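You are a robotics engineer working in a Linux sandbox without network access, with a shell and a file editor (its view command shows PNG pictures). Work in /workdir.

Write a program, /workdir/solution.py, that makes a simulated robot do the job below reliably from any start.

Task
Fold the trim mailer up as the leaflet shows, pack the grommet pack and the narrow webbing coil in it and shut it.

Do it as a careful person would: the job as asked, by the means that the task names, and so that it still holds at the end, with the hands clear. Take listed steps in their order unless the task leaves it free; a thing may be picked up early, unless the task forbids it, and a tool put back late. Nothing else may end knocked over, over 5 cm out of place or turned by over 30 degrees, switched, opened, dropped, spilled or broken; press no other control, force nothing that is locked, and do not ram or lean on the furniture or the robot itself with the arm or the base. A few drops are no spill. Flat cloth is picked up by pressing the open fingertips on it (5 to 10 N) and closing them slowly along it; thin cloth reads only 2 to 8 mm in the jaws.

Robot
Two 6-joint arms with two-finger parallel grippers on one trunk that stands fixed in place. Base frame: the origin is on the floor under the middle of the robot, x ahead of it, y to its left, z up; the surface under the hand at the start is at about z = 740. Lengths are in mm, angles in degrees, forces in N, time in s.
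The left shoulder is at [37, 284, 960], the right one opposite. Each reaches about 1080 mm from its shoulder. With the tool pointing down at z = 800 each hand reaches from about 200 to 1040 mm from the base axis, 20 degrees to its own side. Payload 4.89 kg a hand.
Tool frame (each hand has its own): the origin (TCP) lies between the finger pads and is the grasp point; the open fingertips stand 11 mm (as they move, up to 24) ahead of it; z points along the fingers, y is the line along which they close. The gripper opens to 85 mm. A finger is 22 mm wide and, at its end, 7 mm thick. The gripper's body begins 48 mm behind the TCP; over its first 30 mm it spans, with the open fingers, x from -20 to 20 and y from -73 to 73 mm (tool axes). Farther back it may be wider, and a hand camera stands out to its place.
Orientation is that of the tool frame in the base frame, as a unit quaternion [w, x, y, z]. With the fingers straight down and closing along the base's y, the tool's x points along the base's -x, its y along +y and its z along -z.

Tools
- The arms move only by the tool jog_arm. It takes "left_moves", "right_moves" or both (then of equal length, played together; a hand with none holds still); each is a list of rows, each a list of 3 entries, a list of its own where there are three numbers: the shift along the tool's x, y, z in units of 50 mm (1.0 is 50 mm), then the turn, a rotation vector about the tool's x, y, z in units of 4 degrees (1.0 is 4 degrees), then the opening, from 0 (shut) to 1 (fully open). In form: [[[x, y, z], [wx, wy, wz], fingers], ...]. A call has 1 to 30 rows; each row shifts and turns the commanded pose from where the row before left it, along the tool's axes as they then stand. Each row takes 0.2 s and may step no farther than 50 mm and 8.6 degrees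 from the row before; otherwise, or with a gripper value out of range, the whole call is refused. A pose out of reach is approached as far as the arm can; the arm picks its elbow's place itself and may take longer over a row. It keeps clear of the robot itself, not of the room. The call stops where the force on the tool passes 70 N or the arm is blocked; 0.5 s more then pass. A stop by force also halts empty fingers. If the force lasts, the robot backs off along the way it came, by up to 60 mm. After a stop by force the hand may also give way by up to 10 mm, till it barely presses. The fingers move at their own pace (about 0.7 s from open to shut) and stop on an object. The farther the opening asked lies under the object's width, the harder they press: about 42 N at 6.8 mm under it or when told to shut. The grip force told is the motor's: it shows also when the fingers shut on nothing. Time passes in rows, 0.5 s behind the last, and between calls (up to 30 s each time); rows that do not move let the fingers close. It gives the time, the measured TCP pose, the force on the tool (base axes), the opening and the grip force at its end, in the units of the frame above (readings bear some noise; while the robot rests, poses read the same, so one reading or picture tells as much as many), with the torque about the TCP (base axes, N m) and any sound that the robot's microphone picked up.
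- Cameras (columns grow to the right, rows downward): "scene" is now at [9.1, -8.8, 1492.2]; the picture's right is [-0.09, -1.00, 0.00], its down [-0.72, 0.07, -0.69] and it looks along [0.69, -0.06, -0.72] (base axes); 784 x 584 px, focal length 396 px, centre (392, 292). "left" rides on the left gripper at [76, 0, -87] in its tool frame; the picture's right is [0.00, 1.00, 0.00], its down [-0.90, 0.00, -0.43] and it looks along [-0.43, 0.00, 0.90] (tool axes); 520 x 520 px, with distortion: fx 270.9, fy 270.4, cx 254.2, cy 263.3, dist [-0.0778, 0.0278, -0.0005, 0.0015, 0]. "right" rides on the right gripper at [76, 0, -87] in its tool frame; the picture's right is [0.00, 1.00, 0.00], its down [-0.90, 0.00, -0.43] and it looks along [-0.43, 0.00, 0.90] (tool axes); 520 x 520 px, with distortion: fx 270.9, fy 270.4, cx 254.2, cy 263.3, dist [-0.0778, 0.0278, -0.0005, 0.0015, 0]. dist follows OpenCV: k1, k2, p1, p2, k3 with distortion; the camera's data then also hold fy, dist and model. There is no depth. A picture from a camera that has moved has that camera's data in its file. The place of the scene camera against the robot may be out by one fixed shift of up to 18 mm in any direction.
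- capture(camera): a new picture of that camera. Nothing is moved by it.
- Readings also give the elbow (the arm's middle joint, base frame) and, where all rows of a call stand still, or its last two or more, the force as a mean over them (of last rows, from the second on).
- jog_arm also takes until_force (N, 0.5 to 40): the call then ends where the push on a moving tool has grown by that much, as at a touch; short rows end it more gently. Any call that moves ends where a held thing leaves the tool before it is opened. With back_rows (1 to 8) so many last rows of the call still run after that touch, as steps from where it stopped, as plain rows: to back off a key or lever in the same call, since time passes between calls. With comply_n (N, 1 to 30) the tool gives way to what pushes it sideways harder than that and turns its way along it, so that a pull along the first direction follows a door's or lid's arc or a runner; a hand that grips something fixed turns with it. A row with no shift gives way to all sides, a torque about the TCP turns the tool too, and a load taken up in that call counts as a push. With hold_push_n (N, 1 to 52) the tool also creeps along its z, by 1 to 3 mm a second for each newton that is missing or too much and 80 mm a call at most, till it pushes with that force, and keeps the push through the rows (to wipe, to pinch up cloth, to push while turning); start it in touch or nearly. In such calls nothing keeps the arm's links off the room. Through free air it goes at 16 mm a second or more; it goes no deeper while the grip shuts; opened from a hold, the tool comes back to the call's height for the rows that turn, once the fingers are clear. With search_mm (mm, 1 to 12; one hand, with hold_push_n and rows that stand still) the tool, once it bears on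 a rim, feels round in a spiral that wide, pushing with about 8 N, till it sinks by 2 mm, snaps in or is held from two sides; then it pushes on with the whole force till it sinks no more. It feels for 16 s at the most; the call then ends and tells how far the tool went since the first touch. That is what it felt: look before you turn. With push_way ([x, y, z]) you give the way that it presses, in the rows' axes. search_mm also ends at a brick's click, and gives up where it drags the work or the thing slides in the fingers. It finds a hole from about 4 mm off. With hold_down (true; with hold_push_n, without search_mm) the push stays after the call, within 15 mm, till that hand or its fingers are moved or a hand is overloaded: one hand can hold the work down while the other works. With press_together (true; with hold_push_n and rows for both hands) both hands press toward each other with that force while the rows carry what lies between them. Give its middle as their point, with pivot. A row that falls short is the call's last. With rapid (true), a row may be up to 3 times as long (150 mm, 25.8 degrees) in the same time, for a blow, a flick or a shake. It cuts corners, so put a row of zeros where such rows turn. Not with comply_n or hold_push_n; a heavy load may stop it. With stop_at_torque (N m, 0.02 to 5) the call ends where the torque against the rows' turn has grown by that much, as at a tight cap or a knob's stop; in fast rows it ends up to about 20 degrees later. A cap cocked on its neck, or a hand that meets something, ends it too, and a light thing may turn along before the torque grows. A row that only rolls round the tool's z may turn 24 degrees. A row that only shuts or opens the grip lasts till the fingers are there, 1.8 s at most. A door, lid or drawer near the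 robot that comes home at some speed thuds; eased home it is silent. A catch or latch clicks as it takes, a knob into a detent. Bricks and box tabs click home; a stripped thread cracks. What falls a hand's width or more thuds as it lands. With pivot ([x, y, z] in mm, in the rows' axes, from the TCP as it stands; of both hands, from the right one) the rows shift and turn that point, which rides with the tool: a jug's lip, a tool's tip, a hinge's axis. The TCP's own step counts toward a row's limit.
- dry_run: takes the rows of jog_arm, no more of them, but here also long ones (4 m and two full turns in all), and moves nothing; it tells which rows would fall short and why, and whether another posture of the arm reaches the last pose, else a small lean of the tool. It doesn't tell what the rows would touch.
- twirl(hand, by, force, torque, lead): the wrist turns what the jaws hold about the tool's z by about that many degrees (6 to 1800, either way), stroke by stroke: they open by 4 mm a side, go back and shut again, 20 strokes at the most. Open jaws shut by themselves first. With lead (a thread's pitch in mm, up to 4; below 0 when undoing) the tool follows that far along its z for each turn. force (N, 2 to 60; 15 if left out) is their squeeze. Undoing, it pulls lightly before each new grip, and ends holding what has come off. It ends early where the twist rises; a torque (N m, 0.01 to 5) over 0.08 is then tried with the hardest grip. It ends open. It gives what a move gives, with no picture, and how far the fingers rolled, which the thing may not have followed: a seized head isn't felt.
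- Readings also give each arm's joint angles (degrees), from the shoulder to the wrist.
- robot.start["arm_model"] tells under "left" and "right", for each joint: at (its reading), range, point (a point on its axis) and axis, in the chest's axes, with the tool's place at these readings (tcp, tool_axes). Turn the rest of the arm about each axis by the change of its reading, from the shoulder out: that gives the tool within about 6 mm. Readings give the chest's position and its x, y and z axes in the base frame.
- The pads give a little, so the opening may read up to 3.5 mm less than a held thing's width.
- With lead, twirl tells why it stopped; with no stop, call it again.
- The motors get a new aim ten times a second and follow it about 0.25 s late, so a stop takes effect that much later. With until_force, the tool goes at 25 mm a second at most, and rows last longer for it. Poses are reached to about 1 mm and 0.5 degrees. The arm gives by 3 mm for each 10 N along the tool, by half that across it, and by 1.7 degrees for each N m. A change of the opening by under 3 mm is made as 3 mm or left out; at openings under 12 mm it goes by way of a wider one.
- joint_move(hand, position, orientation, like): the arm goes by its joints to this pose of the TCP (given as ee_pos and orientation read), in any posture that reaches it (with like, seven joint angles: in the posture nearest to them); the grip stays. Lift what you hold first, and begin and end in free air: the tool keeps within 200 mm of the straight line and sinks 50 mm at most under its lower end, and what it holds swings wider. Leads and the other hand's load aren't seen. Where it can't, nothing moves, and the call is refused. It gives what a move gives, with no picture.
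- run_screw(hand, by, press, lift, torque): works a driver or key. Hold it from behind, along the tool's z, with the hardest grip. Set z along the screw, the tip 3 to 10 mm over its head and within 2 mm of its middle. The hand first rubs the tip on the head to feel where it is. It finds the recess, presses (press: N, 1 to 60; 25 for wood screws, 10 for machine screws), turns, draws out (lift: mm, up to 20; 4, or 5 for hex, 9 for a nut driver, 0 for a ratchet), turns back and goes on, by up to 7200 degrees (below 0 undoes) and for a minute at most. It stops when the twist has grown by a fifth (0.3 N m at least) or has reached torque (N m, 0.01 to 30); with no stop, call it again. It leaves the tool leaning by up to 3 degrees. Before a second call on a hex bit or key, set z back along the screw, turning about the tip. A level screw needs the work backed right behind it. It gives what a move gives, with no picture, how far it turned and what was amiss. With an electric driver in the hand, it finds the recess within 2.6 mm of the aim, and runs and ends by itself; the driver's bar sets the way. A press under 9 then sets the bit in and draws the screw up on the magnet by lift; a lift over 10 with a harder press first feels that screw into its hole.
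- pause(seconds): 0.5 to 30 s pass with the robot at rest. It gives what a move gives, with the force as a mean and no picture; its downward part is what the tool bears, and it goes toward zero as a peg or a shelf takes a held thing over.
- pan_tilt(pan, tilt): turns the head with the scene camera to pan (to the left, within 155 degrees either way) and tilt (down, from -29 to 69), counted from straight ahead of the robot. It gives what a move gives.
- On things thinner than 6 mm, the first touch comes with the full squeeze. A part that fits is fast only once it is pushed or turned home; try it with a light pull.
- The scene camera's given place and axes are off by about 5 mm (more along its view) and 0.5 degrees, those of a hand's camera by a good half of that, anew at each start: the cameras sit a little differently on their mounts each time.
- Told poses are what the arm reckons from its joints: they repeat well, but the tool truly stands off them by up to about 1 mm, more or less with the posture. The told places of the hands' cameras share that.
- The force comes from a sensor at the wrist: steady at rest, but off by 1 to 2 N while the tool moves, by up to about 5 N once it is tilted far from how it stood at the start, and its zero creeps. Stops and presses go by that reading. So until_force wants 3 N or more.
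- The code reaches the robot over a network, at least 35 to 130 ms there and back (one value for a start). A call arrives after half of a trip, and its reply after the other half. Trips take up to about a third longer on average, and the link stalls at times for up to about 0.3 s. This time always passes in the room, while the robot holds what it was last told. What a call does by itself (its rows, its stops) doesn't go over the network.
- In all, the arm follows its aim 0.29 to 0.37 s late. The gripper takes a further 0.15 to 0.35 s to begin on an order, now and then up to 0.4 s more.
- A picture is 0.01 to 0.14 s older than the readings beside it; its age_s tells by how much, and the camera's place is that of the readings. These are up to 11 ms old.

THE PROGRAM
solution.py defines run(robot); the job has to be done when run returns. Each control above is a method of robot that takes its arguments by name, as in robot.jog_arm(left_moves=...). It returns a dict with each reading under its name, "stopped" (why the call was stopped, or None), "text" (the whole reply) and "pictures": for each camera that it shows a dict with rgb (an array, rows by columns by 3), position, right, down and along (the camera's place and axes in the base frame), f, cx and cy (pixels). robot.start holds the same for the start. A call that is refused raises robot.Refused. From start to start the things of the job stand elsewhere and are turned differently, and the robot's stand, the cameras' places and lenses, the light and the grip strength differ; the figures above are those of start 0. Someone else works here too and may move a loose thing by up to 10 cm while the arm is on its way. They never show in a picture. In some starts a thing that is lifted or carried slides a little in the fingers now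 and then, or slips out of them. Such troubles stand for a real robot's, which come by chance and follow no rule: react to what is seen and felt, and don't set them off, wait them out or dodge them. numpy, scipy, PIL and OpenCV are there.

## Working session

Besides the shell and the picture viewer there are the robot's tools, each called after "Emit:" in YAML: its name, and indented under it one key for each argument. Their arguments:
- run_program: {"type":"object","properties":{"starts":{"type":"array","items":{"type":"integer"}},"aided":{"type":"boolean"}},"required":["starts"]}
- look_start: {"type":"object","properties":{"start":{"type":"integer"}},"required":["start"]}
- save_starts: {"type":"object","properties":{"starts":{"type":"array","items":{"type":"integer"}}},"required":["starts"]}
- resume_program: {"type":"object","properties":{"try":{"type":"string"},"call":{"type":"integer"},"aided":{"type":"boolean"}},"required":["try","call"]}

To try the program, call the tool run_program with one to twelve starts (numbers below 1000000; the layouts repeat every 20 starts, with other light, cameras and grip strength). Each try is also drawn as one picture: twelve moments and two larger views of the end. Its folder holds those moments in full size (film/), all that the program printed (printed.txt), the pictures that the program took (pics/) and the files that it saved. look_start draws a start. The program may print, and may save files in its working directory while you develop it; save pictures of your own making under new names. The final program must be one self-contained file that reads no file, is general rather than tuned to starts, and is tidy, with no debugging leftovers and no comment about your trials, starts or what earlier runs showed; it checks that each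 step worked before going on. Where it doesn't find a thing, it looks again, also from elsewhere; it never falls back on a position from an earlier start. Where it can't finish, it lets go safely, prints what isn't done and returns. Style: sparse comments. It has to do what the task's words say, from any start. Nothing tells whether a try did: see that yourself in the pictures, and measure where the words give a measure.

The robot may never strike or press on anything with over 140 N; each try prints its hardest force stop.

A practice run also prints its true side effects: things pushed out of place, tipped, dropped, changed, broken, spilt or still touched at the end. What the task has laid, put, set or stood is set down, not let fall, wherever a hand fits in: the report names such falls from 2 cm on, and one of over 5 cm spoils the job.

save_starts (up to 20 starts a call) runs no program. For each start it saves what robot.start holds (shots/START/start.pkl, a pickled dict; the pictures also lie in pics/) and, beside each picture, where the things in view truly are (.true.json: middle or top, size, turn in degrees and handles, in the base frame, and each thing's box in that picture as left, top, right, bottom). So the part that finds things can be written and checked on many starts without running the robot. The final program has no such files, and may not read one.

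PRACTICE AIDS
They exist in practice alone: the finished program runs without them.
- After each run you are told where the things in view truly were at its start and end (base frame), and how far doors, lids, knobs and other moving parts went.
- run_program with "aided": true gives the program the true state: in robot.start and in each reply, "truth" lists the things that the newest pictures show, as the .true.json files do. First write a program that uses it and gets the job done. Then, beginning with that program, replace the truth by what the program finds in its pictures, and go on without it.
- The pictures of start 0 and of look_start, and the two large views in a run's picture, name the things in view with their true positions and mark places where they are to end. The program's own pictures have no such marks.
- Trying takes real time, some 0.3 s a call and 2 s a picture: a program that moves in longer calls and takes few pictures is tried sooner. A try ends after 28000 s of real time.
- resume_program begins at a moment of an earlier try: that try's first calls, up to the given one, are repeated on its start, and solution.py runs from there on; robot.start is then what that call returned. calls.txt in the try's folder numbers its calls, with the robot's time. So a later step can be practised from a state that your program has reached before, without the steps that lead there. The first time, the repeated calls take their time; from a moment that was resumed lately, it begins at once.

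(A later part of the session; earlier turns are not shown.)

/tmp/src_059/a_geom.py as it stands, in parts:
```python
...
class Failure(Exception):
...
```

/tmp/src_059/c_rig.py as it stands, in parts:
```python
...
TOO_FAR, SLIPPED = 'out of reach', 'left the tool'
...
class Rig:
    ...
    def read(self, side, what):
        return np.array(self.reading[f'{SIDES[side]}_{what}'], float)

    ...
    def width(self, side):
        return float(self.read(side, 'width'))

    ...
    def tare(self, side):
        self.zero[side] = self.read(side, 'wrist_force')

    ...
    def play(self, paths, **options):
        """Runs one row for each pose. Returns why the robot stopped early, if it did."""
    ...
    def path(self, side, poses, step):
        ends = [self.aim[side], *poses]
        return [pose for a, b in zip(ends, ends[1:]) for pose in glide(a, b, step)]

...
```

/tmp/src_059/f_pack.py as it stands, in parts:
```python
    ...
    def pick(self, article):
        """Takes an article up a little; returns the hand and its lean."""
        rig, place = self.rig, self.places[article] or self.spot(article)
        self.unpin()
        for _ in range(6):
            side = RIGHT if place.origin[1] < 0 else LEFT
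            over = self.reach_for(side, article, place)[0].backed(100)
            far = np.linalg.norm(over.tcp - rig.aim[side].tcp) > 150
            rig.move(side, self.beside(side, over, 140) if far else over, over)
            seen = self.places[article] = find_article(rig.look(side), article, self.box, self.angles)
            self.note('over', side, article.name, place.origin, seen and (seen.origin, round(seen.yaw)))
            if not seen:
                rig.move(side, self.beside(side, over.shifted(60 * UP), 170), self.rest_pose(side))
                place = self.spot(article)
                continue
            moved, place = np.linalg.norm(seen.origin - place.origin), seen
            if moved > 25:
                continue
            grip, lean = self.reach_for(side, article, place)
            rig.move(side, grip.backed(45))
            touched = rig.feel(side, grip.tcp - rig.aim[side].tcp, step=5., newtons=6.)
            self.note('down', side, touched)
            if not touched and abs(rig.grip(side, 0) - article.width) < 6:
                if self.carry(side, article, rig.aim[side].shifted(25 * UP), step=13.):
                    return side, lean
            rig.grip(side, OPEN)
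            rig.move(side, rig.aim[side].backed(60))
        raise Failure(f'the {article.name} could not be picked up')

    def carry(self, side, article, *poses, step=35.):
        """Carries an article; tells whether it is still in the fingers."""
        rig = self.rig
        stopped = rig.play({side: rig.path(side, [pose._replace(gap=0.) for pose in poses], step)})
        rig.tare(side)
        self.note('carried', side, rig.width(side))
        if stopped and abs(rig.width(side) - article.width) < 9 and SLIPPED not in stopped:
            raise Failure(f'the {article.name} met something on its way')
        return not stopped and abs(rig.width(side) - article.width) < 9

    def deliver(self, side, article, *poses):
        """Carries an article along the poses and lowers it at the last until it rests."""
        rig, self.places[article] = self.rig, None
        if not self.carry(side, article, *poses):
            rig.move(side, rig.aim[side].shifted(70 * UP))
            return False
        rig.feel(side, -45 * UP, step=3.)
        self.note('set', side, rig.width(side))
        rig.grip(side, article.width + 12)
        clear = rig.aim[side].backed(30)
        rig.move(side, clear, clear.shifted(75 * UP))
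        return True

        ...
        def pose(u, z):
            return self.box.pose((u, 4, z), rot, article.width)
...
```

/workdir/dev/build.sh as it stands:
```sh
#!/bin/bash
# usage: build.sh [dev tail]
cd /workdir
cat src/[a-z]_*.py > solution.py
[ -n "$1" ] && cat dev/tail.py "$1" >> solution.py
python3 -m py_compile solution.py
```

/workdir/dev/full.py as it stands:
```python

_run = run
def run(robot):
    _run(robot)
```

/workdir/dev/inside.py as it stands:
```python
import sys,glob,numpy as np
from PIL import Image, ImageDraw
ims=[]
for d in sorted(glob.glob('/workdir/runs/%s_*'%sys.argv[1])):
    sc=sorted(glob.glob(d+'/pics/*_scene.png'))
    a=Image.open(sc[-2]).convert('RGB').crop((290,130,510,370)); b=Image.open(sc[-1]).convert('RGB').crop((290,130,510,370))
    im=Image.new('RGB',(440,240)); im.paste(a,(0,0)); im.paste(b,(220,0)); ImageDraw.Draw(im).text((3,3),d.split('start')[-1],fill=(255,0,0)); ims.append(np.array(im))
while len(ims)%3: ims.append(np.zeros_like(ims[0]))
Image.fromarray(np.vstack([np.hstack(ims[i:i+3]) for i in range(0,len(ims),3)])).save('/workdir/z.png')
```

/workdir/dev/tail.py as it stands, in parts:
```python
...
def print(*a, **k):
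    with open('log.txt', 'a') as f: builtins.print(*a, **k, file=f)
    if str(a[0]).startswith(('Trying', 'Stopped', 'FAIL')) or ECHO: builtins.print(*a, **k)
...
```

View /workdir/z.png

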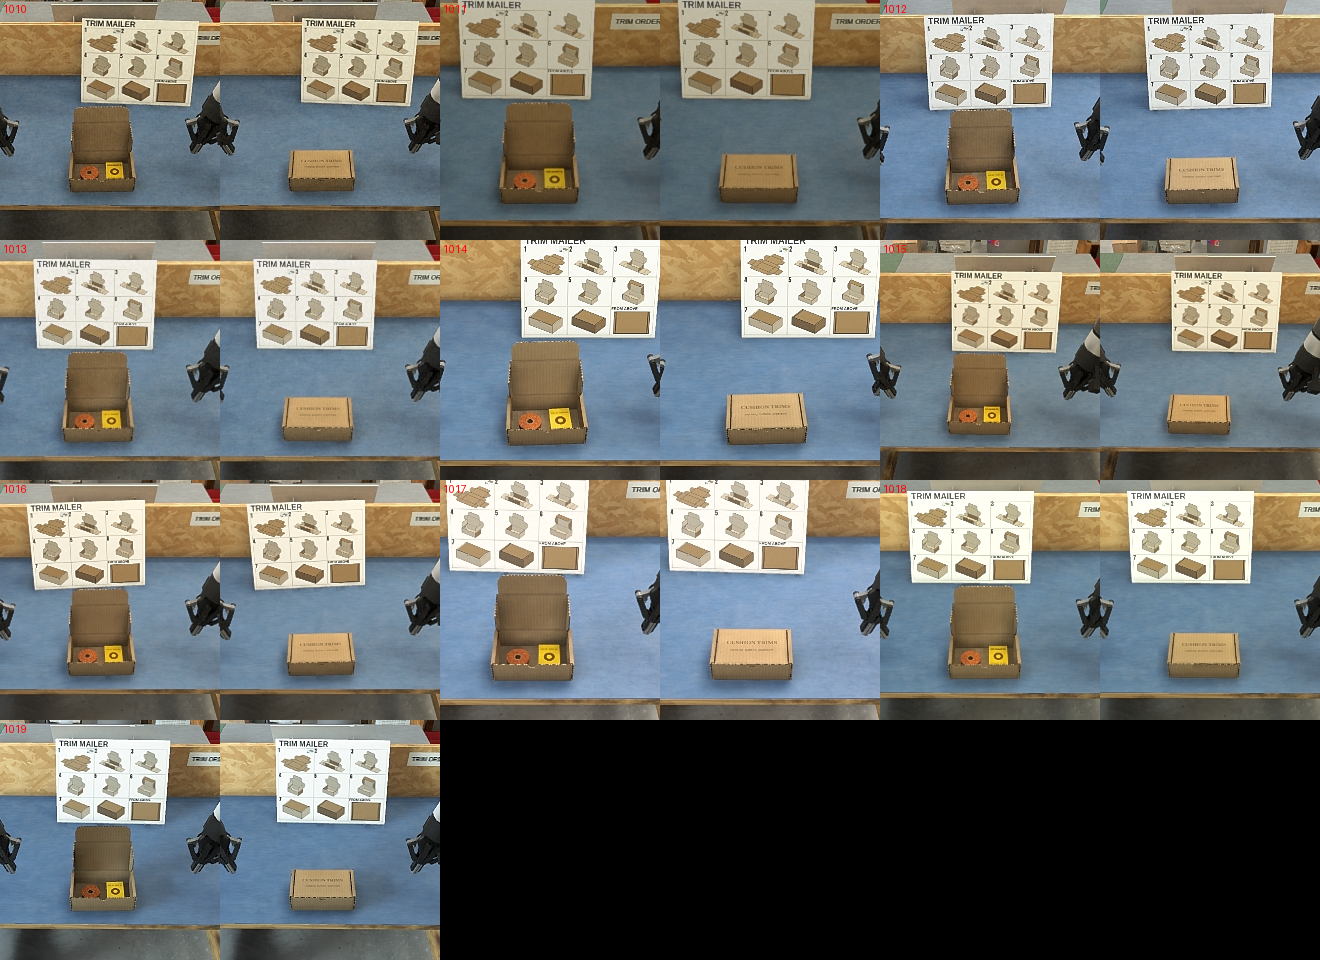

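```bash
cd /workdir; python3 - <<'E'
p='src/f_pack.py'; s=open(p).read()
old=s[s.index("        stopped = rig.play({side: rig.path(side, [pose._replace(gap=0.)"):s.index("    def deliver(")]
new='''        stopped = rig.play({side: rig.path(side, [pose._replace(gap=0.) for pose in poses], step)})
        rig.tare(side)
        self.note('carried', side, rig.width(side))
        if SLIPPED in (stopped or '') or abs(rig.width(side) - article.width) > 9:
            print(f'The {article.name} slipped out of the fingers.')
            return False
        if stopped:
            raise Failure(f'the {article.name} met something on its way')
        return True

'''
s=s.replace(old,new)
s=s.replace("""            if moved > 25:
                continue
""","""            if moved > 25:
                print(f'The {article.name} is {moved:.0f} mm from where it was seen before.')
                continue
""")
open(p,'w').write(s)
E
dev/build.sh dev/full.py
cat > dev/sum.sh <<'E'
#!/bin/bash
for d in /workdir/runs/$1_*; do echo "== ${d##*start} $(tail -1 $d/calls.txt | cut -d' ' -f2)s lid=$(grep 'DONE shut' $d/log.txt | grep -oE ' lid=[0-9]+' ) $(grep -E '^[0-9. ]+DONE pack the webb' $d/log.txt | grep -oE '[gn][0-9]+,-?[0-9]+,[0-9]+' | tr '\n' ' ')"
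grep -B1 -E 'slipped' $d/log.txt | grep carried | sed -E 's/\|.* (g[0-9]+,-?[0-9]+,[0-9]+)/ \1/; s/\| [0-9]+,-?[0-9]+ y-?[0-9]+ \|//; s/stopped.*//; s/ +/ /g; s/^/  SLIP/'
grep -E 'Trying|Stopped|FAIL|from where' $d/log.txt | cut -c1-150 | sed 's/^/  /'; done
E
chmod +x dev/sum.sh
```

```text
(no output)
```

Emit:
run_program:
  starts: [320,321,322,323,324,325,326,327,328,329,332,338]
  aided: true

```text
start 320: the program ran to its end; ended at 541 s after 320 calls; force stops 0; side effects: none; picture: runs/060_start320/film.png
truly, at the start (base frame, mm): trim mailer middle [695.0, -43.0, 741.0], turned -82.0 degrees; grommet pack middle [831.0, -257.0, 748.0], turned -155.0 degrees; trim mailer inside top [699.0, -43.0, 743.0], turned -82.0 degrees; narrow webbing coil middle [815.0, 198.0, 748.0], turned -17.0 degrees; trim mailer left inner wall middle [669.0, 141.0, 741.0], turned to 0.0 degrees (shut 90.0, open 0.0); trim mailer left wall top middle [673.0, 110.0, 741.0], turned to 0.0 degrees (shut 90.0, open 0.0); trim mailer right front ear middle [628.0, -169.0, 741.0], turned to -0.0 degrees (shut 90.0, open 0.0); trim mailer left outer wall middle [678.0, 78.0, 741.0], turned to -0.0 degrees (shut 90.0, open 0.0); trim mailer left back ear middle [762.0, 82.0, 741.0], turned to 0.0 degrees (shut 90.0, open 0.0); trim mailer right inner wall middle [722.0, -228.0, 741.0], turned to 0.0 degrees (shut 90.0, open 0.0); trim mailer right wall top middle [718.0, -197.0, 741.0], turned to 0.0 degrees (shut 90.0, open 0.0); trim mailer left front ear middle [596.0, 58.0, 741.0], turned to -0.0 degrees (shut 90.0, open 0.0); trim mailer right outer wall middle [713.0, -164.0, 741.0], turned to -0.0 degrees (shut 90.0, open 0.0); trim mailer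 left lid wing middle [849.0, 83.0, 741.0], turned to 0.0 degrees (shut 90.0, open 0.0); trim mailer front wall middle [611.0, -55.0, 741.0], turned to 0.0 degrees (shut 90.0, open 0.0); trim mailer right back ear middle [795.0, -145.0, 741.0], turned to 0.0 degrees (shut 90.0, open 0.0)
truly, at the end (base frame, mm): trim mailer middle [653.0, 3.0, 741.0], turned -89.0 degrees; trim mailer right wall top middle [654.0, -87.0, 799.0], turned to 91.6 degrees (shut 90.0, open 0.0); trim mailer left wall top middle [652.0, 94.0, 799.0], turned to 91.4 degrees (shut 90.0, open 0.0); trim mailer right outer wall middle [654.0, -90.0, 771.0], turned to 89.5 degrees (shut 90.0, open 0.0); trim mailer left outer wall middle [652.0, 97.0, 771.0], turned to 89.5 degrees (shut 90.0, open 0.0); trim mailer right lid wing middle [653.0, -79.0, 778.0], turned to 88.9 degrees (shut 90.0, open 0.0); trim mailer left lid wing middle [652.0, 86.0, 778.0], turned to 88.9 degrees (shut 90.0, open 0.0); trim mailer right inner wall middle [654.0, -83.0, 771.0], turned to 87.7 degrees (shut 90.0, open 0.0); trim mailer left inner wall middle [652.0, 90.0, 771.0], turned to 87.9 degrees (shut 90.0, open 0.0); trim mailer lid middle [653.0, 3.0, 799.0], turned to 89.0 degrees (shut 90.0, open 0.0); trim mailer tuck flap middle [599.0, 3.0, 774.0], turned to 90.5 degrees (shut 90.0, open 0.0); trim mailer front wall middle [596.0, 3.0, 770.0], turned to 89.2 degrees (shut 90.0, open 0.0); trim mailer back wall middle [709.0, 4.0, 771.0], turned to 91.2 degrees (shut 90.0, open 0.0)
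truly, parts that move: trim mailer left inner wall turns from 90 (shut) to 0 (open) degrees: 0 at the start, 0 to 112.4 on the way, 87.9 at the end; trim mailer left wall top turns from 90 (shut) to 0 (open) degrees: 0 at the start, 0 to 93.5 on the way, 91.4 at the end; trim mailer right front ear turns from 90 (shut) to 0 (open) degrees: -0 at the start, -10.1 to 158 on the way, 89.5 at the end; trim mailer left outer wall turns from 90 (shut) to 0 (open) degrees: -0 at the start, -0 to 90.5 on the way, 89.5 at the end; trim mailer left back ear turns from 90 (shut) to 0 (open) degrees: 0 at the start, -0.8 to 157.8 on the way, 89.5 at the end; trim mailer right inner wall turns from 90 (shut) to 0 (open) degrees: 0 at the start, 0 to 108.9 on the way, 87.7 at the end; trim mailer right wall top turns from 90 (shut) to 0 (open) degrees: 0 at the start, 0 to 99.4 on the way, 91.6 at the end; trim mailer left front ear turns from 90 (shut) to 0 (open) degrees: -0 at the start, -10.1 to 160.7 on the way, 89.5 at the end

start 321: the program ran to its end; ended at 533 s after 323 calls; force stops 0; side effects: none; picture: runs/060_start321/film.png
truly, at the start (base frame, mm): trim mailer middle [669.0, -23.0, 741.0], turned -100.0 degrees; grommet pack middle [828.0, -299.0, 748.0], turned 153.0 degrees; trim mailer inside top [673.0, -24.0, 743.0], turned -100.0 degrees; narrow webbing coil middle [876.0, 176.0, 748.0], turned 48.0 degrees; trim mailer right inner wall middle [635.0, -206.0, 741.0], turned to 0.0 degrees (shut 90.0, open 0.0); trim mailer right wall top middle [641.0, -175.0, 741.0], turned to 0.0 degrees (shut 90.0, open 0.0); trim mailer left front ear middle [607.0, 105.0, 741.0], turned to -0.0 degrees (shut 90.0, open 0.0); trim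 mailer left inner wall middle [703.0, 161.0, 741.0], turned to 0.0 degrees (shut 90.0, open 0.0); trim mailer left wall top middle [697.0, 129.0, 741.0], turned to 0.0 degrees (shut 90.0, open 0.0); trim mailer right back ear middle [731.0, -151.0, 741.0], turned to 0.0 degrees (shut 90.0, open 0.0); trim mailer right outer wall middle [647.0, -143.0, 741.0], turned to -0.0 degrees (shut 90.0, open 0.0); trim mailer left outer wall middle [691.0, 98.0, 741.0], turned to -0.0 degrees (shut 90.0, open 0.0); trim mailer right lid wing middle [818.0, -155.0, 741.0], turned to 0.0 degrees (shut 90.0, open 0.0); trim mailer right front ear middle [566.0, -120.0, 741.0], turned to -0.0 degrees (shut 90.0, open 0.0); trim mailer front wall middle [585.0, -7.0, 741.0], turned to 0.0 degrees (shut 90.0, open 0.0); trim mailer left back ear middle [773.0, 75.0, 741.0], turned to 0.0 degrees (shut 90.0, open 0.0)
truly, at the end (base frame, mm): trim mailer right wall top middle [654.0, -88.0, 799.0], turned to 91.6 degrees (shut 90.0, open 0.0); trim mailer left wall top middle [654.0, 92.0, 799.0], turned to 91.9 degrees (shut 90.0, open 0.0); trim mailer right outer wall middle [654.0, -92.0, 771.0], turned to 89.5 degrees (shut 90.0, open 0.0); trim mailer left outer wall middle [654.0, 95.0, 771.0], turned to 89.5 degrees (shut 90.0, open 0.0); trim mailer right lid wing middle [654.0, -81.0, 777.0], turned to 88.9 degrees (shut 90.0, open 0.0); trim mailer left lid wing middle [654.0, 84.0, 777.0], turned to 88.9 degrees (shut 90.0, open 0.0); trim mailer right inner wall middle [654.0, -85.0, 771.0], turned to 87.7 degrees (shut 90.0, open 0.0); trim mailer left inner wall middle [654.0, 88.0, 771.0], turned to 87.4 degrees (shut 90.0, open 0.0); trim mailer lid middle [654.0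, 2.0, 798.0], turned to 90.5 degrees (shut 90.0, open 0.0); trim mailer tuck flap middle [600.0, 2.0, 771.0], turned to 89.1 degrees (shut 90.0, open 0.0); trim mailer front wall middle [597.0, 2.0, 770.0], turned to 89.2 degrees (shut 90.0, open 0.0); trim mailer back wall middle [710.0, 2.0, 771.0], turned to 91.2 degrees (shut 90.0, open 0.0)
truly, parts that move: trim mailer right inner wall turns from 90 (shut) to 0 (open) degrees: 0 at the start, 0 to 111.3 on the way, 87.7 at the end; trim mailer right wall top turns from 90 (shut) to 0 (open) degrees: 0 at the start, 0 to 99.4 on the way, 91.6 at the end; trim mailer left front ear turns from 90 (shut) to 0 (open) degrees: -0 at the start, -11.7 to 157.1 on the way, 89.5 at the end; trim mailer left inner wall turns from 90 (shut) to 0 (open) degrees: 0 at the start, 0 to 111.3 on the way, 87.4 at the end; trim mailer left wall top turns from 90 (shut) to 0 (open) degrees: 0 at the start, 0 to 93.5 on the way, 91.9 at the end; trim mailer right back ear turns from 90 (shut) to 0 (open) degrees: 0 at the start, -12.6 to 156.1 on the way, 89.5 at the end; trim mailer right outer wall turns from 90 (shut) to 0 (open) degrees: -0 at the start, -0 to 90.5 on the way, 89.5 at the end; trim mailer left outer wall turns from 90 (shut) to 0 (open) degrees: -0 at the start, -0 to 90.4 on the way, 89.5 at the end

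start 322: the program ran to its end; ended at 537 s after 318 calls; force stops 0; side effects: none; picture: runs/060_start322/film.png
truly, at the start (base frame, mm): trim mailer middle [691.0, -113.0, 741.0], turned -114.0 degrees; grommet pack middle [938.0, -340.0, 748.0], turned 178.0 degrees; trim mailer inside top [695.0, -115.0, 743.0], turned -114.0 degrees; narrow webbing coil middle [795.0, 179.0, 748.0], turned 158.0 degrees; trim mailer right inner wall middle [614.0, -283.0, 741.0], turned to 0.0 degrees (shut 90.0, open 0.0); trim mailer right wall top middle [627.0, -254.0, 741.0], turned to 0.0 degrees (shut 90.0, open 0.0); trim mailer right outer wall middle [641.0, -225.0, 741.0], turned to -0.0 degrees (shut 90.0, open 0.0); trim mailer right front ear middle [567.0, -183.0, 741.0], turned to -0.0 degrees (shut 90.0, open 0.0); trim mailer right back ear middle [721.0, -252.0, 741.0], turned to 0.0 degrees (shut 90.0, open 0.0); trim mailer left front ear middle [662.0, 26.0, 741.0], turned to -0.0 degrees (shut 90.0, open 0.0); trim mailer front wall middle [614.0, -78.0, 741.0], turned to 0.0 degrees (shut 90.0, open 0.0); trim mailer right lid wing middle [804.0, -277.0, 741.0], turned to 0.0 degrees (shut 90.0, open 0.0); trim mailer back wall middle [769.0, -148.0, 741.0], turned to -0.0 degrees (shut 90.0, open 0.0); trim mailer left outer wall middle [742.0, -1.0, 741.0], turned to -0.0 degrees (shut 90.0, open 0.0); trim mailer left wall top middle [755.0, 28.0, 741.0], turned to 0.0 degrees (shut 90.0, open 0.0); trim mailer left inner wall middle [768.0, 57.0, 741.0], turned to 0.0 degrees (shut 90.0, open 0.0)
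truly, at the end (base frame, mm): trim mailer right wall top middle [655.0, -90.0, 799.0], turned to 92.2 degrees (shut 90.0, open 0.0); trim mailer left wall top middle [653.0, 91.0, 799.0], turned to 91.3 degrees (shut 90.0, open 0.0); trim mailer right outer wall middle [655.0, -93.0, 771.0], turned to 89.5 degrees (shut 90.0, open 0.0); trim mailer left outer wall middle [653.0, 94.0, 771.0], turned to 89.5 degrees (shut 90.0, open 0.0); trim mailer right lid wing middle [655.0, -82.0, 777.0], turned to 88.9 degrees (shut 90.0, open 0.0); trim mailer left lid wing middle [653.0, 83.0, 777.0], turned to 88.9 degrees (shut 90.0, open 0.0); trim mailer right inner wall middle [655.0, -86.0, 771.0], turned to 87.1 degrees (shut 90.0, open 0.0); trim mailer left inner wall middle [653.0, 87.0, 771.0], turned to 88.0 degrees (shut 90.0, open 0.0); trim mailer lid middle [654.0, 0.0, 798.0], turned to 90.2 degrees (shut 90.0, open 0.0); trim mailer tuck flap middle [600.0, 0.0, 771.0], turned to 89.4 degrees (shut 90.0, open 0.0); trim mailer front wall middle [597.0, 0.0, 770.0], turned to 89.2 degrees (shut 90.0, open 0.0); trim mailer back wall middle [710.0, 1.0, 771.0], turned to 91.1 degrees (shut 90.0, open 0.0)
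truly, parts that move: trim mailer right inner wall turns from 90 (shut) to 0 (open) degrees: 0 at the start, 0 to 108.9 on the way, 87.1 at the end; trim mailer right wall top turns from 90 (shut) to 0 (open) degrees: 0 at the start, 0 to 99.4 on the way, 92.2 at the end; trim mailer right outer wall turns from 90 (shut) to 0 (open) degrees: -0 at the start, -0 to 90.6 on the way, 89.5 at the end; trim mailer right front ear turns from 90 (shut) to 0 (open) degrees: -0 at the start, -12.4 to 158.2 on the way, 89.5 at the end; trim mailer right back ear turns from 90 (shut) to 0 (open) degrees: 0 at the start, -12.7 to 158.2 on the way, 89.5 at the end; trim mailer left front ear turns from 90 (shut) to 0 (open) degrees: -0 at the start, -12.4 to 159.6 on the way, 89.5 at the end; trim mailer front wall turns from 90 (shut) to 0 (open) degrees: 0 at the start, -2.8 to 140.8 on the way, 89.2 at the end; trim mailer right lid wing turns from 90 (shut) to 0 (open) degrees: 0 at the start, 0 to 153.3 on the way, 88.9 at the end

start 323: the program ran to its end; ended at 512 s after 294 calls; force stops 0; side effects: none; picture: runs/060_start323/film.png
truly, at the start (base frame, mm): trim mailer middle [705.0, -85.0, 741.0], turned -101.0 degrees; grommet pack middle [851.0, -490.0, 748.0], turned -106.0 degrees; trim mailer inside top [709.0, -85.0, 743.0], turned -101.0 degrees; narrow webbing coil middle [878.0, 192.0, 748.0], turned -110.0 degrees; trim mailer right inner wall middle [670.0, -268.0, 741.0], turned to 0.0 degrees (shut 90.0, open 0.0); trim mailer right wall top middle [676.0, -237.0, 741.0], turned to 0.0 degrees (shut 90.0, open 0.0); trim mailer right outer wall middle [682.0, -205.0, 741.0], turned to -0.0 degrees (shut 90.0, open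 0.0); trim mailer right back ear middle [766.0, -213.0, 741.0], turned to 0.0 degrees (shut 90.0, open 0.0); trim mailer right front ear middle [601.0, -182.0, 741.0], turned to -0.0 degrees (shut 90.0, open 0.0); trim mailer right lid wing middle [853.0, -218.0, 741.0], turned to 0.0 degrees (shut 90.0, open 0.0)
truly, at the end (base frame, mm): trim mailer middle [657.0, 4.0, 741.0], turned -92.0 degrees; trim mailer left wall top middle [660.0, 94.0, 799.0], turned to 91.7 degrees (shut 90.0, open 0.0); trim mailer right wall top middle [654.0, -86.0, 799.0], turned to 91.4 degrees (shut 90.0, open 0.0); trim mailer left outer wall middle [660.0, 98.0, 771.0], turned to 89.5 degrees (shut 90.0, open 0.0); trim mailer right outer wall middle [654.0, -89.0, 771.0], turned to 89.5 degrees (shut 90.0, open 0.0); trim mailer left lid wing middle [659.0, 87.0, 779.0], turned to 88.8 degrees (shut 90.0, open 0.0); trim mailer right lid wing middle [654.0, -78.0, 779.0], turned to 88.8 degrees (shut 90.0, open 0.0); trim mailer left inner wall middle [659.0, 91.0, 771.0], turned to 87.6 degrees (shut 90.0, open 0.0); trim mailer right inner wall middle [654.0, -82.0, 771.0], turned to 87.9 degrees (shut 90.0, open 0.0); trim mailer lid middle [657.0, 4.0, 800.0], turned to 88.4 degrees (shut 90.0, open 0.0); trim mailer tuck flap middle [603.0, 6.0, 775.0], turned to 91.1 degrees (shut 90.0, open 0.0); trim mailer front wall middle [600.0, 6.0, 770.0], turned to 89.2 degrees (shut 90.0, open 0.0); trim mailer back wall middle [713.0, 2.0, 771.0], turned to 91.2 degrees (shut 90.0, open 0.0)
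truly, parts that move: trim mailer right inner wall turns from 90 (shut) to 0 (open) degrees: 0 at the start, 0 to 108.9 on the way, 87.9 at the end; trim mailer right wall top turns from 90 (shut) to 0 (open) degrees: 0 at the start, 0 to 99.1 on the way, 91.4 at the end; trim mailer right outer wall turns from 90 (shut) to 0 (open) degrees: -0 at the start, -0 to 90.5 on the way, 89.5 at the end; trim mailer right back ear turns from 90 (shut) to 0 (open) degrees: 0 at the start, -12.4 to 154.1 on the way, 89.5 at the end; trim mailer right front ear turns from 90 (shut) to 0 (open) degrees: -0 at the start, -7.5 to 157.1 on the way, 89.5 at the end; trim mailer right lid wing turns from 90 (shut) to 0 (open) degrees: 0 at the start, 0 to 150 on the way, 88.8 at the end; trim mailer left wall top turns from 90 (shut) to 0 (open) degrees: 0 at the start, 0 to 93.8 on the way, 91.7 at the end; trim mailer left outer wall turns from 90 (shut) to 0 (open) degrees: -0 at the start, -0 to 90.7 on the way, 89.5 at the end

start 324: the program ran to its end; ended at 569 s after 346 calls; force stops 0; side effects: none; picture: runs/060_start324/film.png
truly, at the start (base frame, mm): trim mailer middle [796.0, 55.0, 741.0], turned 159.0 degrees; grommet pack middle [925.0, -329.0, 748.0], turned 6.0 degrees; trim mailer inside top [795.0, 51.0, 743.0], turned 159.0 degrees; narrow webbing coil middle [871.0, 224.0, 748.0], turned -90.0 degrees; trim mailer tuck flap middle [709.0, -179.0, 741.0], turned to -0.0 degrees (shut 90.0, open 0.0); trim mailer lid middle [737.0, -104.0, 741.0], turned to -0.0 degrees (shut 90.0, open 0.0); trim mailer left lid wing middle [833.0, -141.0, 741.0], turned to 0.0 degrees (shut 90.0, open 0.0); trim mailer right front ear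 middle [719.0, 174.0, 741.0], turned to -0.0 degrees (shut 90.0, open 0.0); trim mailer right inner wall middle [622.0, 120.0, 741.0], turned to 0.0 degrees (shut 90.0, open 0.0); trim mailer right lid wing middle [640.0, -69.0, 741.0], turned to 0.0 degrees (shut 90.0, open 0.0); trim mailer right wall top middle [651.0, 109.0, 741.0], turned to 0.0 degrees (shut 90.0, open 0.0); trim mailer right outer wall middle [682.0, 98.0, 741.0], turned to -0.0 degrees (shut 90.0, open 0.0); trim mailer back wall middle [766.0, -26.0, 741.0], turned to -0.0 degrees (shut 90.0, open 0.0); trim mailer front wall middle [826.0, 134.0, 741.0], turned to 0.0 degrees (shut 90.0, open 0.0); trim mailer left back ear middle [874.0, -65.0, 741.0], turned to 0.0 degrees (shut 90.0, open 0.0); trim mailer right back ear middle [659.0, 16.0, 741.0], turned to 0.0 degrees (shut 90.0, open 0.0)
truly, at the end (base frame, mm): trim mailer middle [656.0, 1.0, 741.0], turned -90.0 degrees; trim mailer right wall top middle [656.0, -90.0, 799.0], turned to 92.3 degrees (shut 90.0, open 0.0); trim mailer left wall top middle [656.0, 91.0, 799.0], turned to 91.4 degrees (shut 90.0, open 0.0); trim mailer right outer wall middle [656.0, -93.0, 771.0], turned to 89.5 degrees (shut 90.0, open 0.0); trim mailer left outer wall middle [656.0, 94.0, 771.0], turned to 89.5 degrees (shut 90.0, open 0.0); trim mailer right lid wing middle [656.0, -82.0, 777.0], turned to 88.9 degrees (shut 90.0, open 0.0); trim mailer right inner wall middle [656.0, -86.0, 771.0], turned to 87.0 degrees (shut 90.0, open 0.0); trim mailer left lid wing middle [655.0, 83.0, 777.0], turned to 88.9 degrees (shut 90.0, open 0.0); trim mailer left inner wall middle [656.0, 87.0, 771.0], turned to 87.9 degrees (shut 90.0, open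 0.0); trim mailer lid middle [656.0, 1.0, 799.0], turned to 89.6 degrees (shut 90.0, open 0.0); trim mailer tuck flap middle [602.0, 0.0, 772.0], turned to 90.0 degrees (shut 90.0, open 0.0); trim mailer front wall middle [599.0, 0.0, 770.0], turned to 89.1 degrees (shut 90.0, open 0.0); trim mailer back wall middle [712.0, 1.0, 771.0], turned to 91.2 degrees (shut 90.0, open 0.0)
truly, parts that move: trim mailer tuck flap turns from 90 (shut) to 0 (open) degrees: -0 at the start, -0.6 to 120.5 on the way, 90 at the end; trim mailer lid turns from 90 (shut) to 0 (open) degrees: -0 at the start, -4.1 to 89.6 on the way, 89.6 at the end; trim mailer left lid wing turns from 90 (shut) to 0 (open) degrees: 0 at the start, 0 to 152 on the way, 88.9 at the end; trim mailer right front ear turns from 90 (shut) to 0 (open) degrees: -0 at the start, -11.6 to 158.4 on the way, 89.5 at the end; trim mailer right inner wall turns from 90 (shut) to 0 (open) degrees: 0 at the start, 0 to 109.9 on the way, 87 at the end; trim mailer right lid wing turns from 90 (shut) to 0 (open) degrees: 0 at the start, 0 to 153.6 on the way, 88.9 at the end; trim mailer right wall top turns from 90 (shut) to 0 (open) degrees: 0 at the start, 0 to 99 on the way, 92.3 at the end; trim mailer right outer wall turns from 90 (shut) to 0 (open) degrees: -0 at the start, -0.8 to 90.5 on the way, 89.5 at the end

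start 325: the program ran to its end; ended at 532 s after 306 calls; force stops 0; side effects: none; picture: runs/060_start325/film.png
truly, at the start (base frame, mm): trim mailer middle [690.0, 30.0, 741.0], turned -90.0 degrees; grommet pack middle [751.0, -246.0, 748.0], turned 20.0 degrees; trim mailer inside top [694.0, 30.0, 743.0], turned -90.0 degrees; narrow webbing coil middle [818.0, 324.0, 748.0], turned -70.0 degrees; trim mailer right inner wall middle [689.0, -157.0, 741.0], turned to 0.0 degrees (shut 90.0, open 0.0); trim mailer right wall top middle [690.0, -125.0, 741.0], turned to 0.0 degrees (shut 90.0, open 0.0); trim mailer right front ear middle [606.0, -85.0, 741.0], turned to -0.0 degrees (shut 90.0, open 0.0); trim mailer right outer wall middle [690.0, -93.0, 741.0], turned to -0.0 degrees (shut 90.0, open 0.0); trim mailer left front ear middle [606.0, 145.0, 741.0], turned to -0.0 degrees (shut 90.0, open 0.0); trim mailer right back ear middle [774.0, -85.0, 741.0], turned to 0.0 degrees (shut 90.0, open 0.0); trim mailer left wall top middle [691.0, 185.0, 741.0], turned to 0.0 degrees (shut 90.0, open 0.0); trim mailer left inner wall middle [691.0, 216.0, 741.0], turned to 0.0 degrees (shut 90.0, open 0.0); trim mailer left outer wall middle [691.0, 152.0, 741.0], turned to -0.0 degrees (shut 90.0, open 0.0); trim mailer front wall middle [605.0, 30.0, 741.0], turned to 0.0 degrees (shut 90.0, open 0.0); trim mailer right lid wing middle [860.0, -74.0, 741.0], turned to 0.0 degrees (shut 90.0, open 0.0); trim mailer back wall middle [776.0, 29.0, 741.0], turned to -0.0 degrees (shut 90.0, open 0.0)
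truly, at the end (base frame, mm): trim mailer middle [655.0, -3.0, 741.0], turned -88.0 degrees; trim mailer right wall top middle [657.0, -93.0, 799.0], turned to 91.8 degrees (shut 90.0, open 0.0); trim mailer left wall top middle [652.0, 88.0, 800.0], turned to 90.3 degrees (shut 90.0, open 0.0); trim mailer right outer wall middle [657.0, -96.0, 771.0], turned to 89.5 degrees (shut 90.0, open 0.0); trim mailer left outer wall middle [652.0, 91.0, 771.0], turned to 89.5 degrees (shut 90.0, open 0.0); trim mailer right lid wing middle [657.0, -85.0, 777.0], turned to 89.3 degrees (shut 90.0, open 0.0); trim mailer right inner wall middle [657.0, -89.0, 771.0], turned to 87.5 degrees (shut 90.0, open 0.0); trim mailer left lid wing middle [652.0, 80.0, 777.0], turned to 88.9 degrees (shut 90.0, open 0.0); trim mailer left inner wall middle [652.0, 84.0, 771.0], turned to 89.0 degrees (shut 90.0, open 0.0); trim mailer lid middle [655.0, -3.0, 799.0], turned to 89.6 degrees (shut 90.0, open 0.0); trim mailer tuck flap middle [601.0, -4.0, 772.0], turned to 90.0 degrees (shut 90.0, open 0.0); trim mailer front wall middle [598.0, -4.0, 770.0], turned to 89.2 degrees (shut 90.0, open 0.0); trim mailer back wall middle [710.0, -1.0, 771.0], turned to 91.2 degrees (shut 90.0, open 0.0)
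truly, parts that move: trim mailer right inner wall turns from 90 (shut) to 0 (open) degrees: 0 at the start, 0 to 108.6 on the way, 87.5 at the end; trim mailer right wall top turns from 90 (shut) to 0 (open) degrees: 0 at the start, 0 to 99 on the way, 91.8 at the end; trim mailer right front ear turns from 90 (shut) to 0 (open) degrees: -0 at the start, -12 to 157.7 on the way, 89.5 at the end; trim mailer right outer wall turns from 90 (shut) to 0 (open) degrees: -0 at the start, -0 to 90.5 on the way, 89.5 at the end; trim mailer left front ear turns from 90 (shut) to 0 (open) degrees: -0 at the start, -12 to 157.1 on the way, 89.5 at the end; trim mailer right back ear turns from 90 (shut) to 0 (open) degrees: 0 at the start, -13.3 to 155.6 on the way, 89.5 at the end; trim mailer left wall top turns from 90 (shut) to 0 (open) degrees: 0 at the start, 0 to 92.5 on the way, 90.3 at the end; trim mailer left inner wall turns from 90 (shut) to 0 (open) degrees: 0 at the start, 0 to 110.3 on the way, 89 at the end

start 326: the program ran to its end; ended at 483 s after 290 calls; force stops 0; side effects: none; picture: runs/060_start326/film.png
truly, at the start (base frame, mm): trim mailer middle [683.0, 57.0, 741.0], turned -96.0 degrees; grommet pack middle [725.0, -352.0, 748.0], turned -121.0 degrees; trim mailer inside top [687.0, 57.0, 743.0], turned -96.0 degrees; narrow webbing coil middle [827.0, 286.0, 748.0], turned 138.0 degrees; trim mailer left inner wall middle [702.0, 243.0, 741.0], turned to 0.0 degrees (shut 90.0, open 0.0); trim mailer left wall top middle [699.0, 211.0, 741.0], turned to 0.0 degrees (shut 90.0, open 0.0); trim mailer left outer wall middle [695.0, 179.0, 741.0], turned to -0.0 degrees (shut 90.0, open 0.0); trim mailer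 left front ear middle [611.0, 180.0, 741.0], turned to -0.0 degrees (shut 90.0, open 0.0); trim mailer left back ear middle [778.0, 163.0, 741.0], turned to 0.0 degrees (shut 90.0, open 0.0); trim mailer right front ear middle [588.0, -49.0, 741.0], turned to -0.0 degrees (shut 90.0, open 0.0); trim mailer right inner wall middle [665.0, -129.0, 741.0], turned to 0.0 degrees (shut 90.0, open 0.0); trim mailer right wall top middle [668.0, -97.0, 741.0], turned to 0.0 degrees (shut 90.0, open 0.0); trim mailer right outer wall middle [671.0, -65.0, 741.0], turned to -0.0 degrees (shut 90.0, open 0.0); trim mailer left lid wing middle [863.0, 143.0, 741.0], turned to 0.0 degrees (shut 90.0, open 0.0); trim mailer right back ear middle [756.0, -66.0, 741.0], turned to 0.0 degrees (shut 90.0, open 0.0); trim mailer front wall middle [598.0, 65.0, 741.0], turned to 0.0 degrees (shut 90.0, open 0.0)
truly, at the end (base frame, mm): trim mailer middle [652.0, 4.0, 741.0], turned -89.0 degrees; grommet pack middle [654.0, -33.0, 751.0], turned -89.0 degrees; trim mailer right wall top middle [654.0, -86.0, 799.0], turned to 91.5 degrees (shut 90.0, open 0.0); trim mailer left wall top middle [650.0, 94.0, 799.0], turned to 91.7 degrees (shut 90.0, open 0.0); trim mailer right outer wall middle [654.0, -90.0, 771.0], turned to 89.5 degrees (shut 90.0, open 0.0); trim mailer left outer wall middle [650.0, 97.0, 771.0], turned to 89.5 degrees (shut 90.0, open 0.0); trim mailer right lid wing middle [653.0, -79.0, 779.0], turned to 88.8 degrees (shut 90.0, open 0.0); trim mailer left lid wing middle [650.0, 86.0, 779.0], turned to 88.8 degrees (shut 90.0, open 0.0); trim mailer right inner wall middle [654.0, -83.0, 771.0], turned to 87.8 degrees (shut 90.0, open 0.0); trim mailer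 left inner wall middle [650.0, 90.0, 771.0], turned to 87.6 degrees (shut 90.0, open 0.0); trim mailer lid middle [652.0, 4.0, 800.0], turned to 88.3 degrees (shut 90.0, open 0.0); trim mailer tuck flap middle [598.0, 3.0, 775.0], turned to 91.3 degrees (shut 90.0, open 0.0); trim mailer front wall middle [595.0, 3.0, 770.0], turned to 89.2 degrees (shut 90.0, open 0.0); trim mailer back wall middle [708.0, 5.0, 771.0], turned to 91.2 degrees (shut 90.0, open 0.0)
truly, parts that move: trim mailer left inner wall turns from 90 (shut) to 0 (open) degrees: 0 at the start, 0 to 111.1 on the way, 87.6 at the end; trim mailer left wall top turns from 90 (shut) to 0 (open) degrees: 0 at the start, 0 to 93.4 on the way, 91.7 at the end; trim mailer left outer wall turns from 90 (shut) to 0 (open) degrees: -0 at the start, -0 to 90.4 on the way, 89.5 at the end; trim mailer left front ear turns from 90 (shut) to 0 (open) degrees: -0 at the start, -10.9 to 159.5 on the way, 89.5 at the end; trim mailer left back ear turns from 90 (shut) to 0 (open) degrees: 0 at the start, -0.8 to 156.7 on the way, 89.5 at the end; trim mailer right front ear turns from 90 (shut) to 0 (open) degrees: -0 at the start, -10.9 to 159.3 on the way, 89.5 at the end; trim mailer right inner wall turns from 90 (shut) to 0 (open) degrees: 0 at the start, 0 to 110.5 on the way, 87.8 at the end; trim mailer right wall top turns from 90 (shut) to 0 (open) degrees: 0 at the start, 0 to 99.3 on the way, 91.5 at the end

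start 327: the program ran to its end; ended at 500 s after 291 calls; force stops 0; side effects: none; picture: runs/060_start327/film.png
truly, at the start (base frame, mm): trim mailer middle [709.0, 98.0, 741.0], turned -57.0 degrees; grommet pack middle [955.0, -186.0, 748.0], turned -112.0 degrees; trim mailer inside top [712.0, 100.0, 743.0], turned -57.0 degrees; narrow webbing coil middle [813.0, 382.0, 748.0], turned 9.0 degrees; trim mailer left inner wall middle [607.0, 254.0, 741.0], turned to 0.0 degrees (shut 90.0, open 0.0); trim mailer left back ear middle [717.0, 240.0, 741.0], turned to 0.0 degrees (shut 90.0, open 0.0); trim mailer left wall top middle [624.0, 227.0, 741.0], turned to 0.0 degrees (shut 90.0, open 0.0); trim mailer left lid wing middle [795.0, 277.0, 741.0], turned to 0.0 degrees (shut 90.0, open 0.0); trim mailer right front ear middle [701.0, -45.0, 741.0], turned to -0.0 degrees (shut 90.0, open 0.0); trim mailer left outer wall middle [642.0, 200.0, 741.0], turned to -0.0 degrees (shut 90.0, open 0.0); trim mailer front wall middle [637.0, 51.0, 741.0], turned to 0.0 degrees (shut 90.0, open 0.0); trim mailer left front ear middle [576.0, 148.0, 741.0], turned to -0.0 degrees (shut 90.0, open 0.0); trim mailer right outer wall middle [776.0, -5.0, 741.0], turned to -0.0 degrees (shut 90.0, open 0.0); trim mailer right wall top middle [793.0, -32.0, 741.0], turned to 0.0 degrees (shut 90.0, open 0.0); trim mailer right inner wall middle [811.0, -59.0, 741.0], turned to 0.0 degrees (shut 90.0, open 0.0); trim mailer back wall middle [781.0, 144.0, 741.0], turned to -0.0 degrees (shut 90.0, open 0.0)
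truly, at the end (base frame, mm): trim mailer middle [655.0, 0.0, 741.0], turned -90.0 degrees; trim mailer right wall top middle [655.0, -90.0, 799.0], turned to 91.7 degrees (shut 90.0, open 0.0); trim mailer left wall top middle [654.0, 90.0, 799.0], turned to 92.0 degrees (shut 90.0, open 0.0); trim mailer right outer wall middle [655.0, -94.0, 771.0], turned to 89.5 degrees (shut 90.0, open 0.0); trim mailer left outer wall middle [654.0, 93.0, 771.0], turned to 89.5 degrees (shut 90.0, open 0.0); trim mailer right lid wing middle [655.0, -83.0, 778.0], turned to 88.9 degrees (shut 90.0, open 0.0); trim mailer right inner wall middle [655.0, -87.0, 771.0], turned to 87.5 degrees (shut 90.0, open 0.0); trim mailer left lid wing middle [654.0, 82.0, 778.0], turned to 88.9 degrees (shut 90.0, open 0.0); trim mailer left inner wall middle [654.0, 86.0, 771.0], turned to 87.3 degrees (shut 90.0, open 0.0); trim mailer lid middle [655.0, 0.0, 799.0], turned to 89.5 degrees (shut 90.0, open 0.0); trim mailer tuck flap middle [601.0, -1.0, 773.0], turned to 90.1 degrees (shut 90.0, open 0.0); trim mailer front wall middle [598.0, -1.0, 770.0], turned to 89.2 degrees (shut 90.0, open 0.0); trim mailer back wall middle [710.0, 0.0, 771.0], turned to 91.2 degrees (shut 90.0, open 0.0)
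truly, parts that move: trim mailer left inner wall turns from 90 (shut) to 0 (open) degrees: 0 at the start, 0 to 110.3 on the way, 87.3 at the end; trim mailer left back ear turns from 90 (shut) to 0 (open) degrees: 0 at the start, -0.9 to 156.5 on the way, 89.5 at the end; trim mailer left wall top turns from 90 (shut) to 0 (open) degrees: 0 at the start, 0 to 93.7 on the way, 92 at the end; trim mailer left lid wing turns from 90 (shut) to 0 (open) degrees: 0 at the start, 0 to 150.3 on the way, 88.9 at the end; trim mailer right front ear turns from 90 (shut) to 0 (open) degrees: -0 at the start, -11 to 159.8 on the way, 89.5 at the end; trim mailer left outer wall turns from 90 (shut) to 0 (open) degrees: -0 at the start, -0 to 90.7 on the way, 89.5 at the end; trim mailer front wall turns from 90 (shut) to 0 (open) degrees: 0 at the start, -2.9 to 140.1 on the way, 89.2 at the end; trim mailer left front ear turns from 90 (shut) to 0 (open) degrees: -0 at the start, -11 to 160.4 on the way, 89.5 at the end

start 328: the program ran to its end; ended at 559 s after 341 calls; force stops 0; side effects: none; picture: runs/060_start328/film.png
truly, at the start (base frame, mm): trim mailer middle [717.0, -42.0, 741.0], turned -105.0 degrees; grommet pack middle [783.0, -232.0, 748.0], turned -83.0 degrees; trim mailer inside top [720.0, -43.0, 743.0], turned -105.0 degrees; narrow webbing coil middle [910.0, 322.0, 748.0], turned 166.0 degrees; trim mailer right inner wall middle [668.0, -222.0, 741.0], turned to 0.0 degrees (shut 90.0, open 0.0); trim mailer right wall top middle [677.0, -191.0, 741.0], turned to 0.0 degrees (shut 90.0, open 0.0); trim mailer right outer wall middle [685.0, -160.0, 741.0], turned to -0.0 degrees (shut 90.0, open 0.0); trim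 mailer right back ear middle [768.0, -174.0, 741.0], turned to 0.0 degrees (shut 90.0, open 0.0); trim mailer right front ear middle [606.0, -131.0, 741.0], turned to -0.0 degrees (shut 90.0, open 0.0); trim mailer right lid wing middle [855.0, -185.0, 741.0], turned to 0.0 degrees (shut 90.0, open 0.0); trim mailer back wall middle [799.0, -64.0, 741.0], turned to -0.0 degrees (shut 90.0, open 0.0); trim mailer front wall middle [634.0, -20.0, 741.0], turned to 0.0 degrees (shut 90.0, open 0.0); trim mailer lid middle [880.0, -85.0, 741.0], turned to -0.0 degrees (shut 90.0, open 0.0)
truly, at the end (base frame, mm): trim mailer left wall top middle [651.0, 92.0, 799.0], turned to 91.7 degrees (shut 90.0, open 0.0); trim mailer right wall top middle [653.0, -89.0, 799.0], turned to 92.0 degrees (shut 90.0, open 0.0); trim mailer left outer wall middle [651.0, 95.0, 771.0], turned to 89.5 degrees (shut 90.0, open 0.0); trim mailer right outer wall middle [653.0, -92.0, 771.0], turned to 89.5 degrees (shut 90.0, open 0.0); trim mailer left lid wing middle [651.0, 84.0, 777.0], turned to 88.9 degrees (shut 90.0, open 0.0); trim mailer right lid wing middle [653.0, -81.0, 777.0], turned to 88.9 degrees (shut 90.0, open 0.0); trim mailer left inner wall middle [651.0, 88.0, 771.0], turned to 87.5 degrees (shut 90.0, open 0.0); trim mailer right inner wall middle [653.0, -85.0, 771.0], turned to 87.3 degrees (shut 90.0, open 0.0); trim mailer lid middle [652.0, 1.0, 798.0], turned to 89.9 degrees (shut 90.0, open 0.0); trim mailer tuck flap middle [598.0, 1.0, 772.0], turned to 89.6 degrees (shut 90.0, open 0.0); trim mailer front wall middle [595.0, 1.0, 770.0], turned to 89.2 degrees (shut 90.0, open 0.0); trim mailer back wall middle [708.0, 2.0, 771.0], turned to 91.2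 degrees (shut 90.0, open 0.0)
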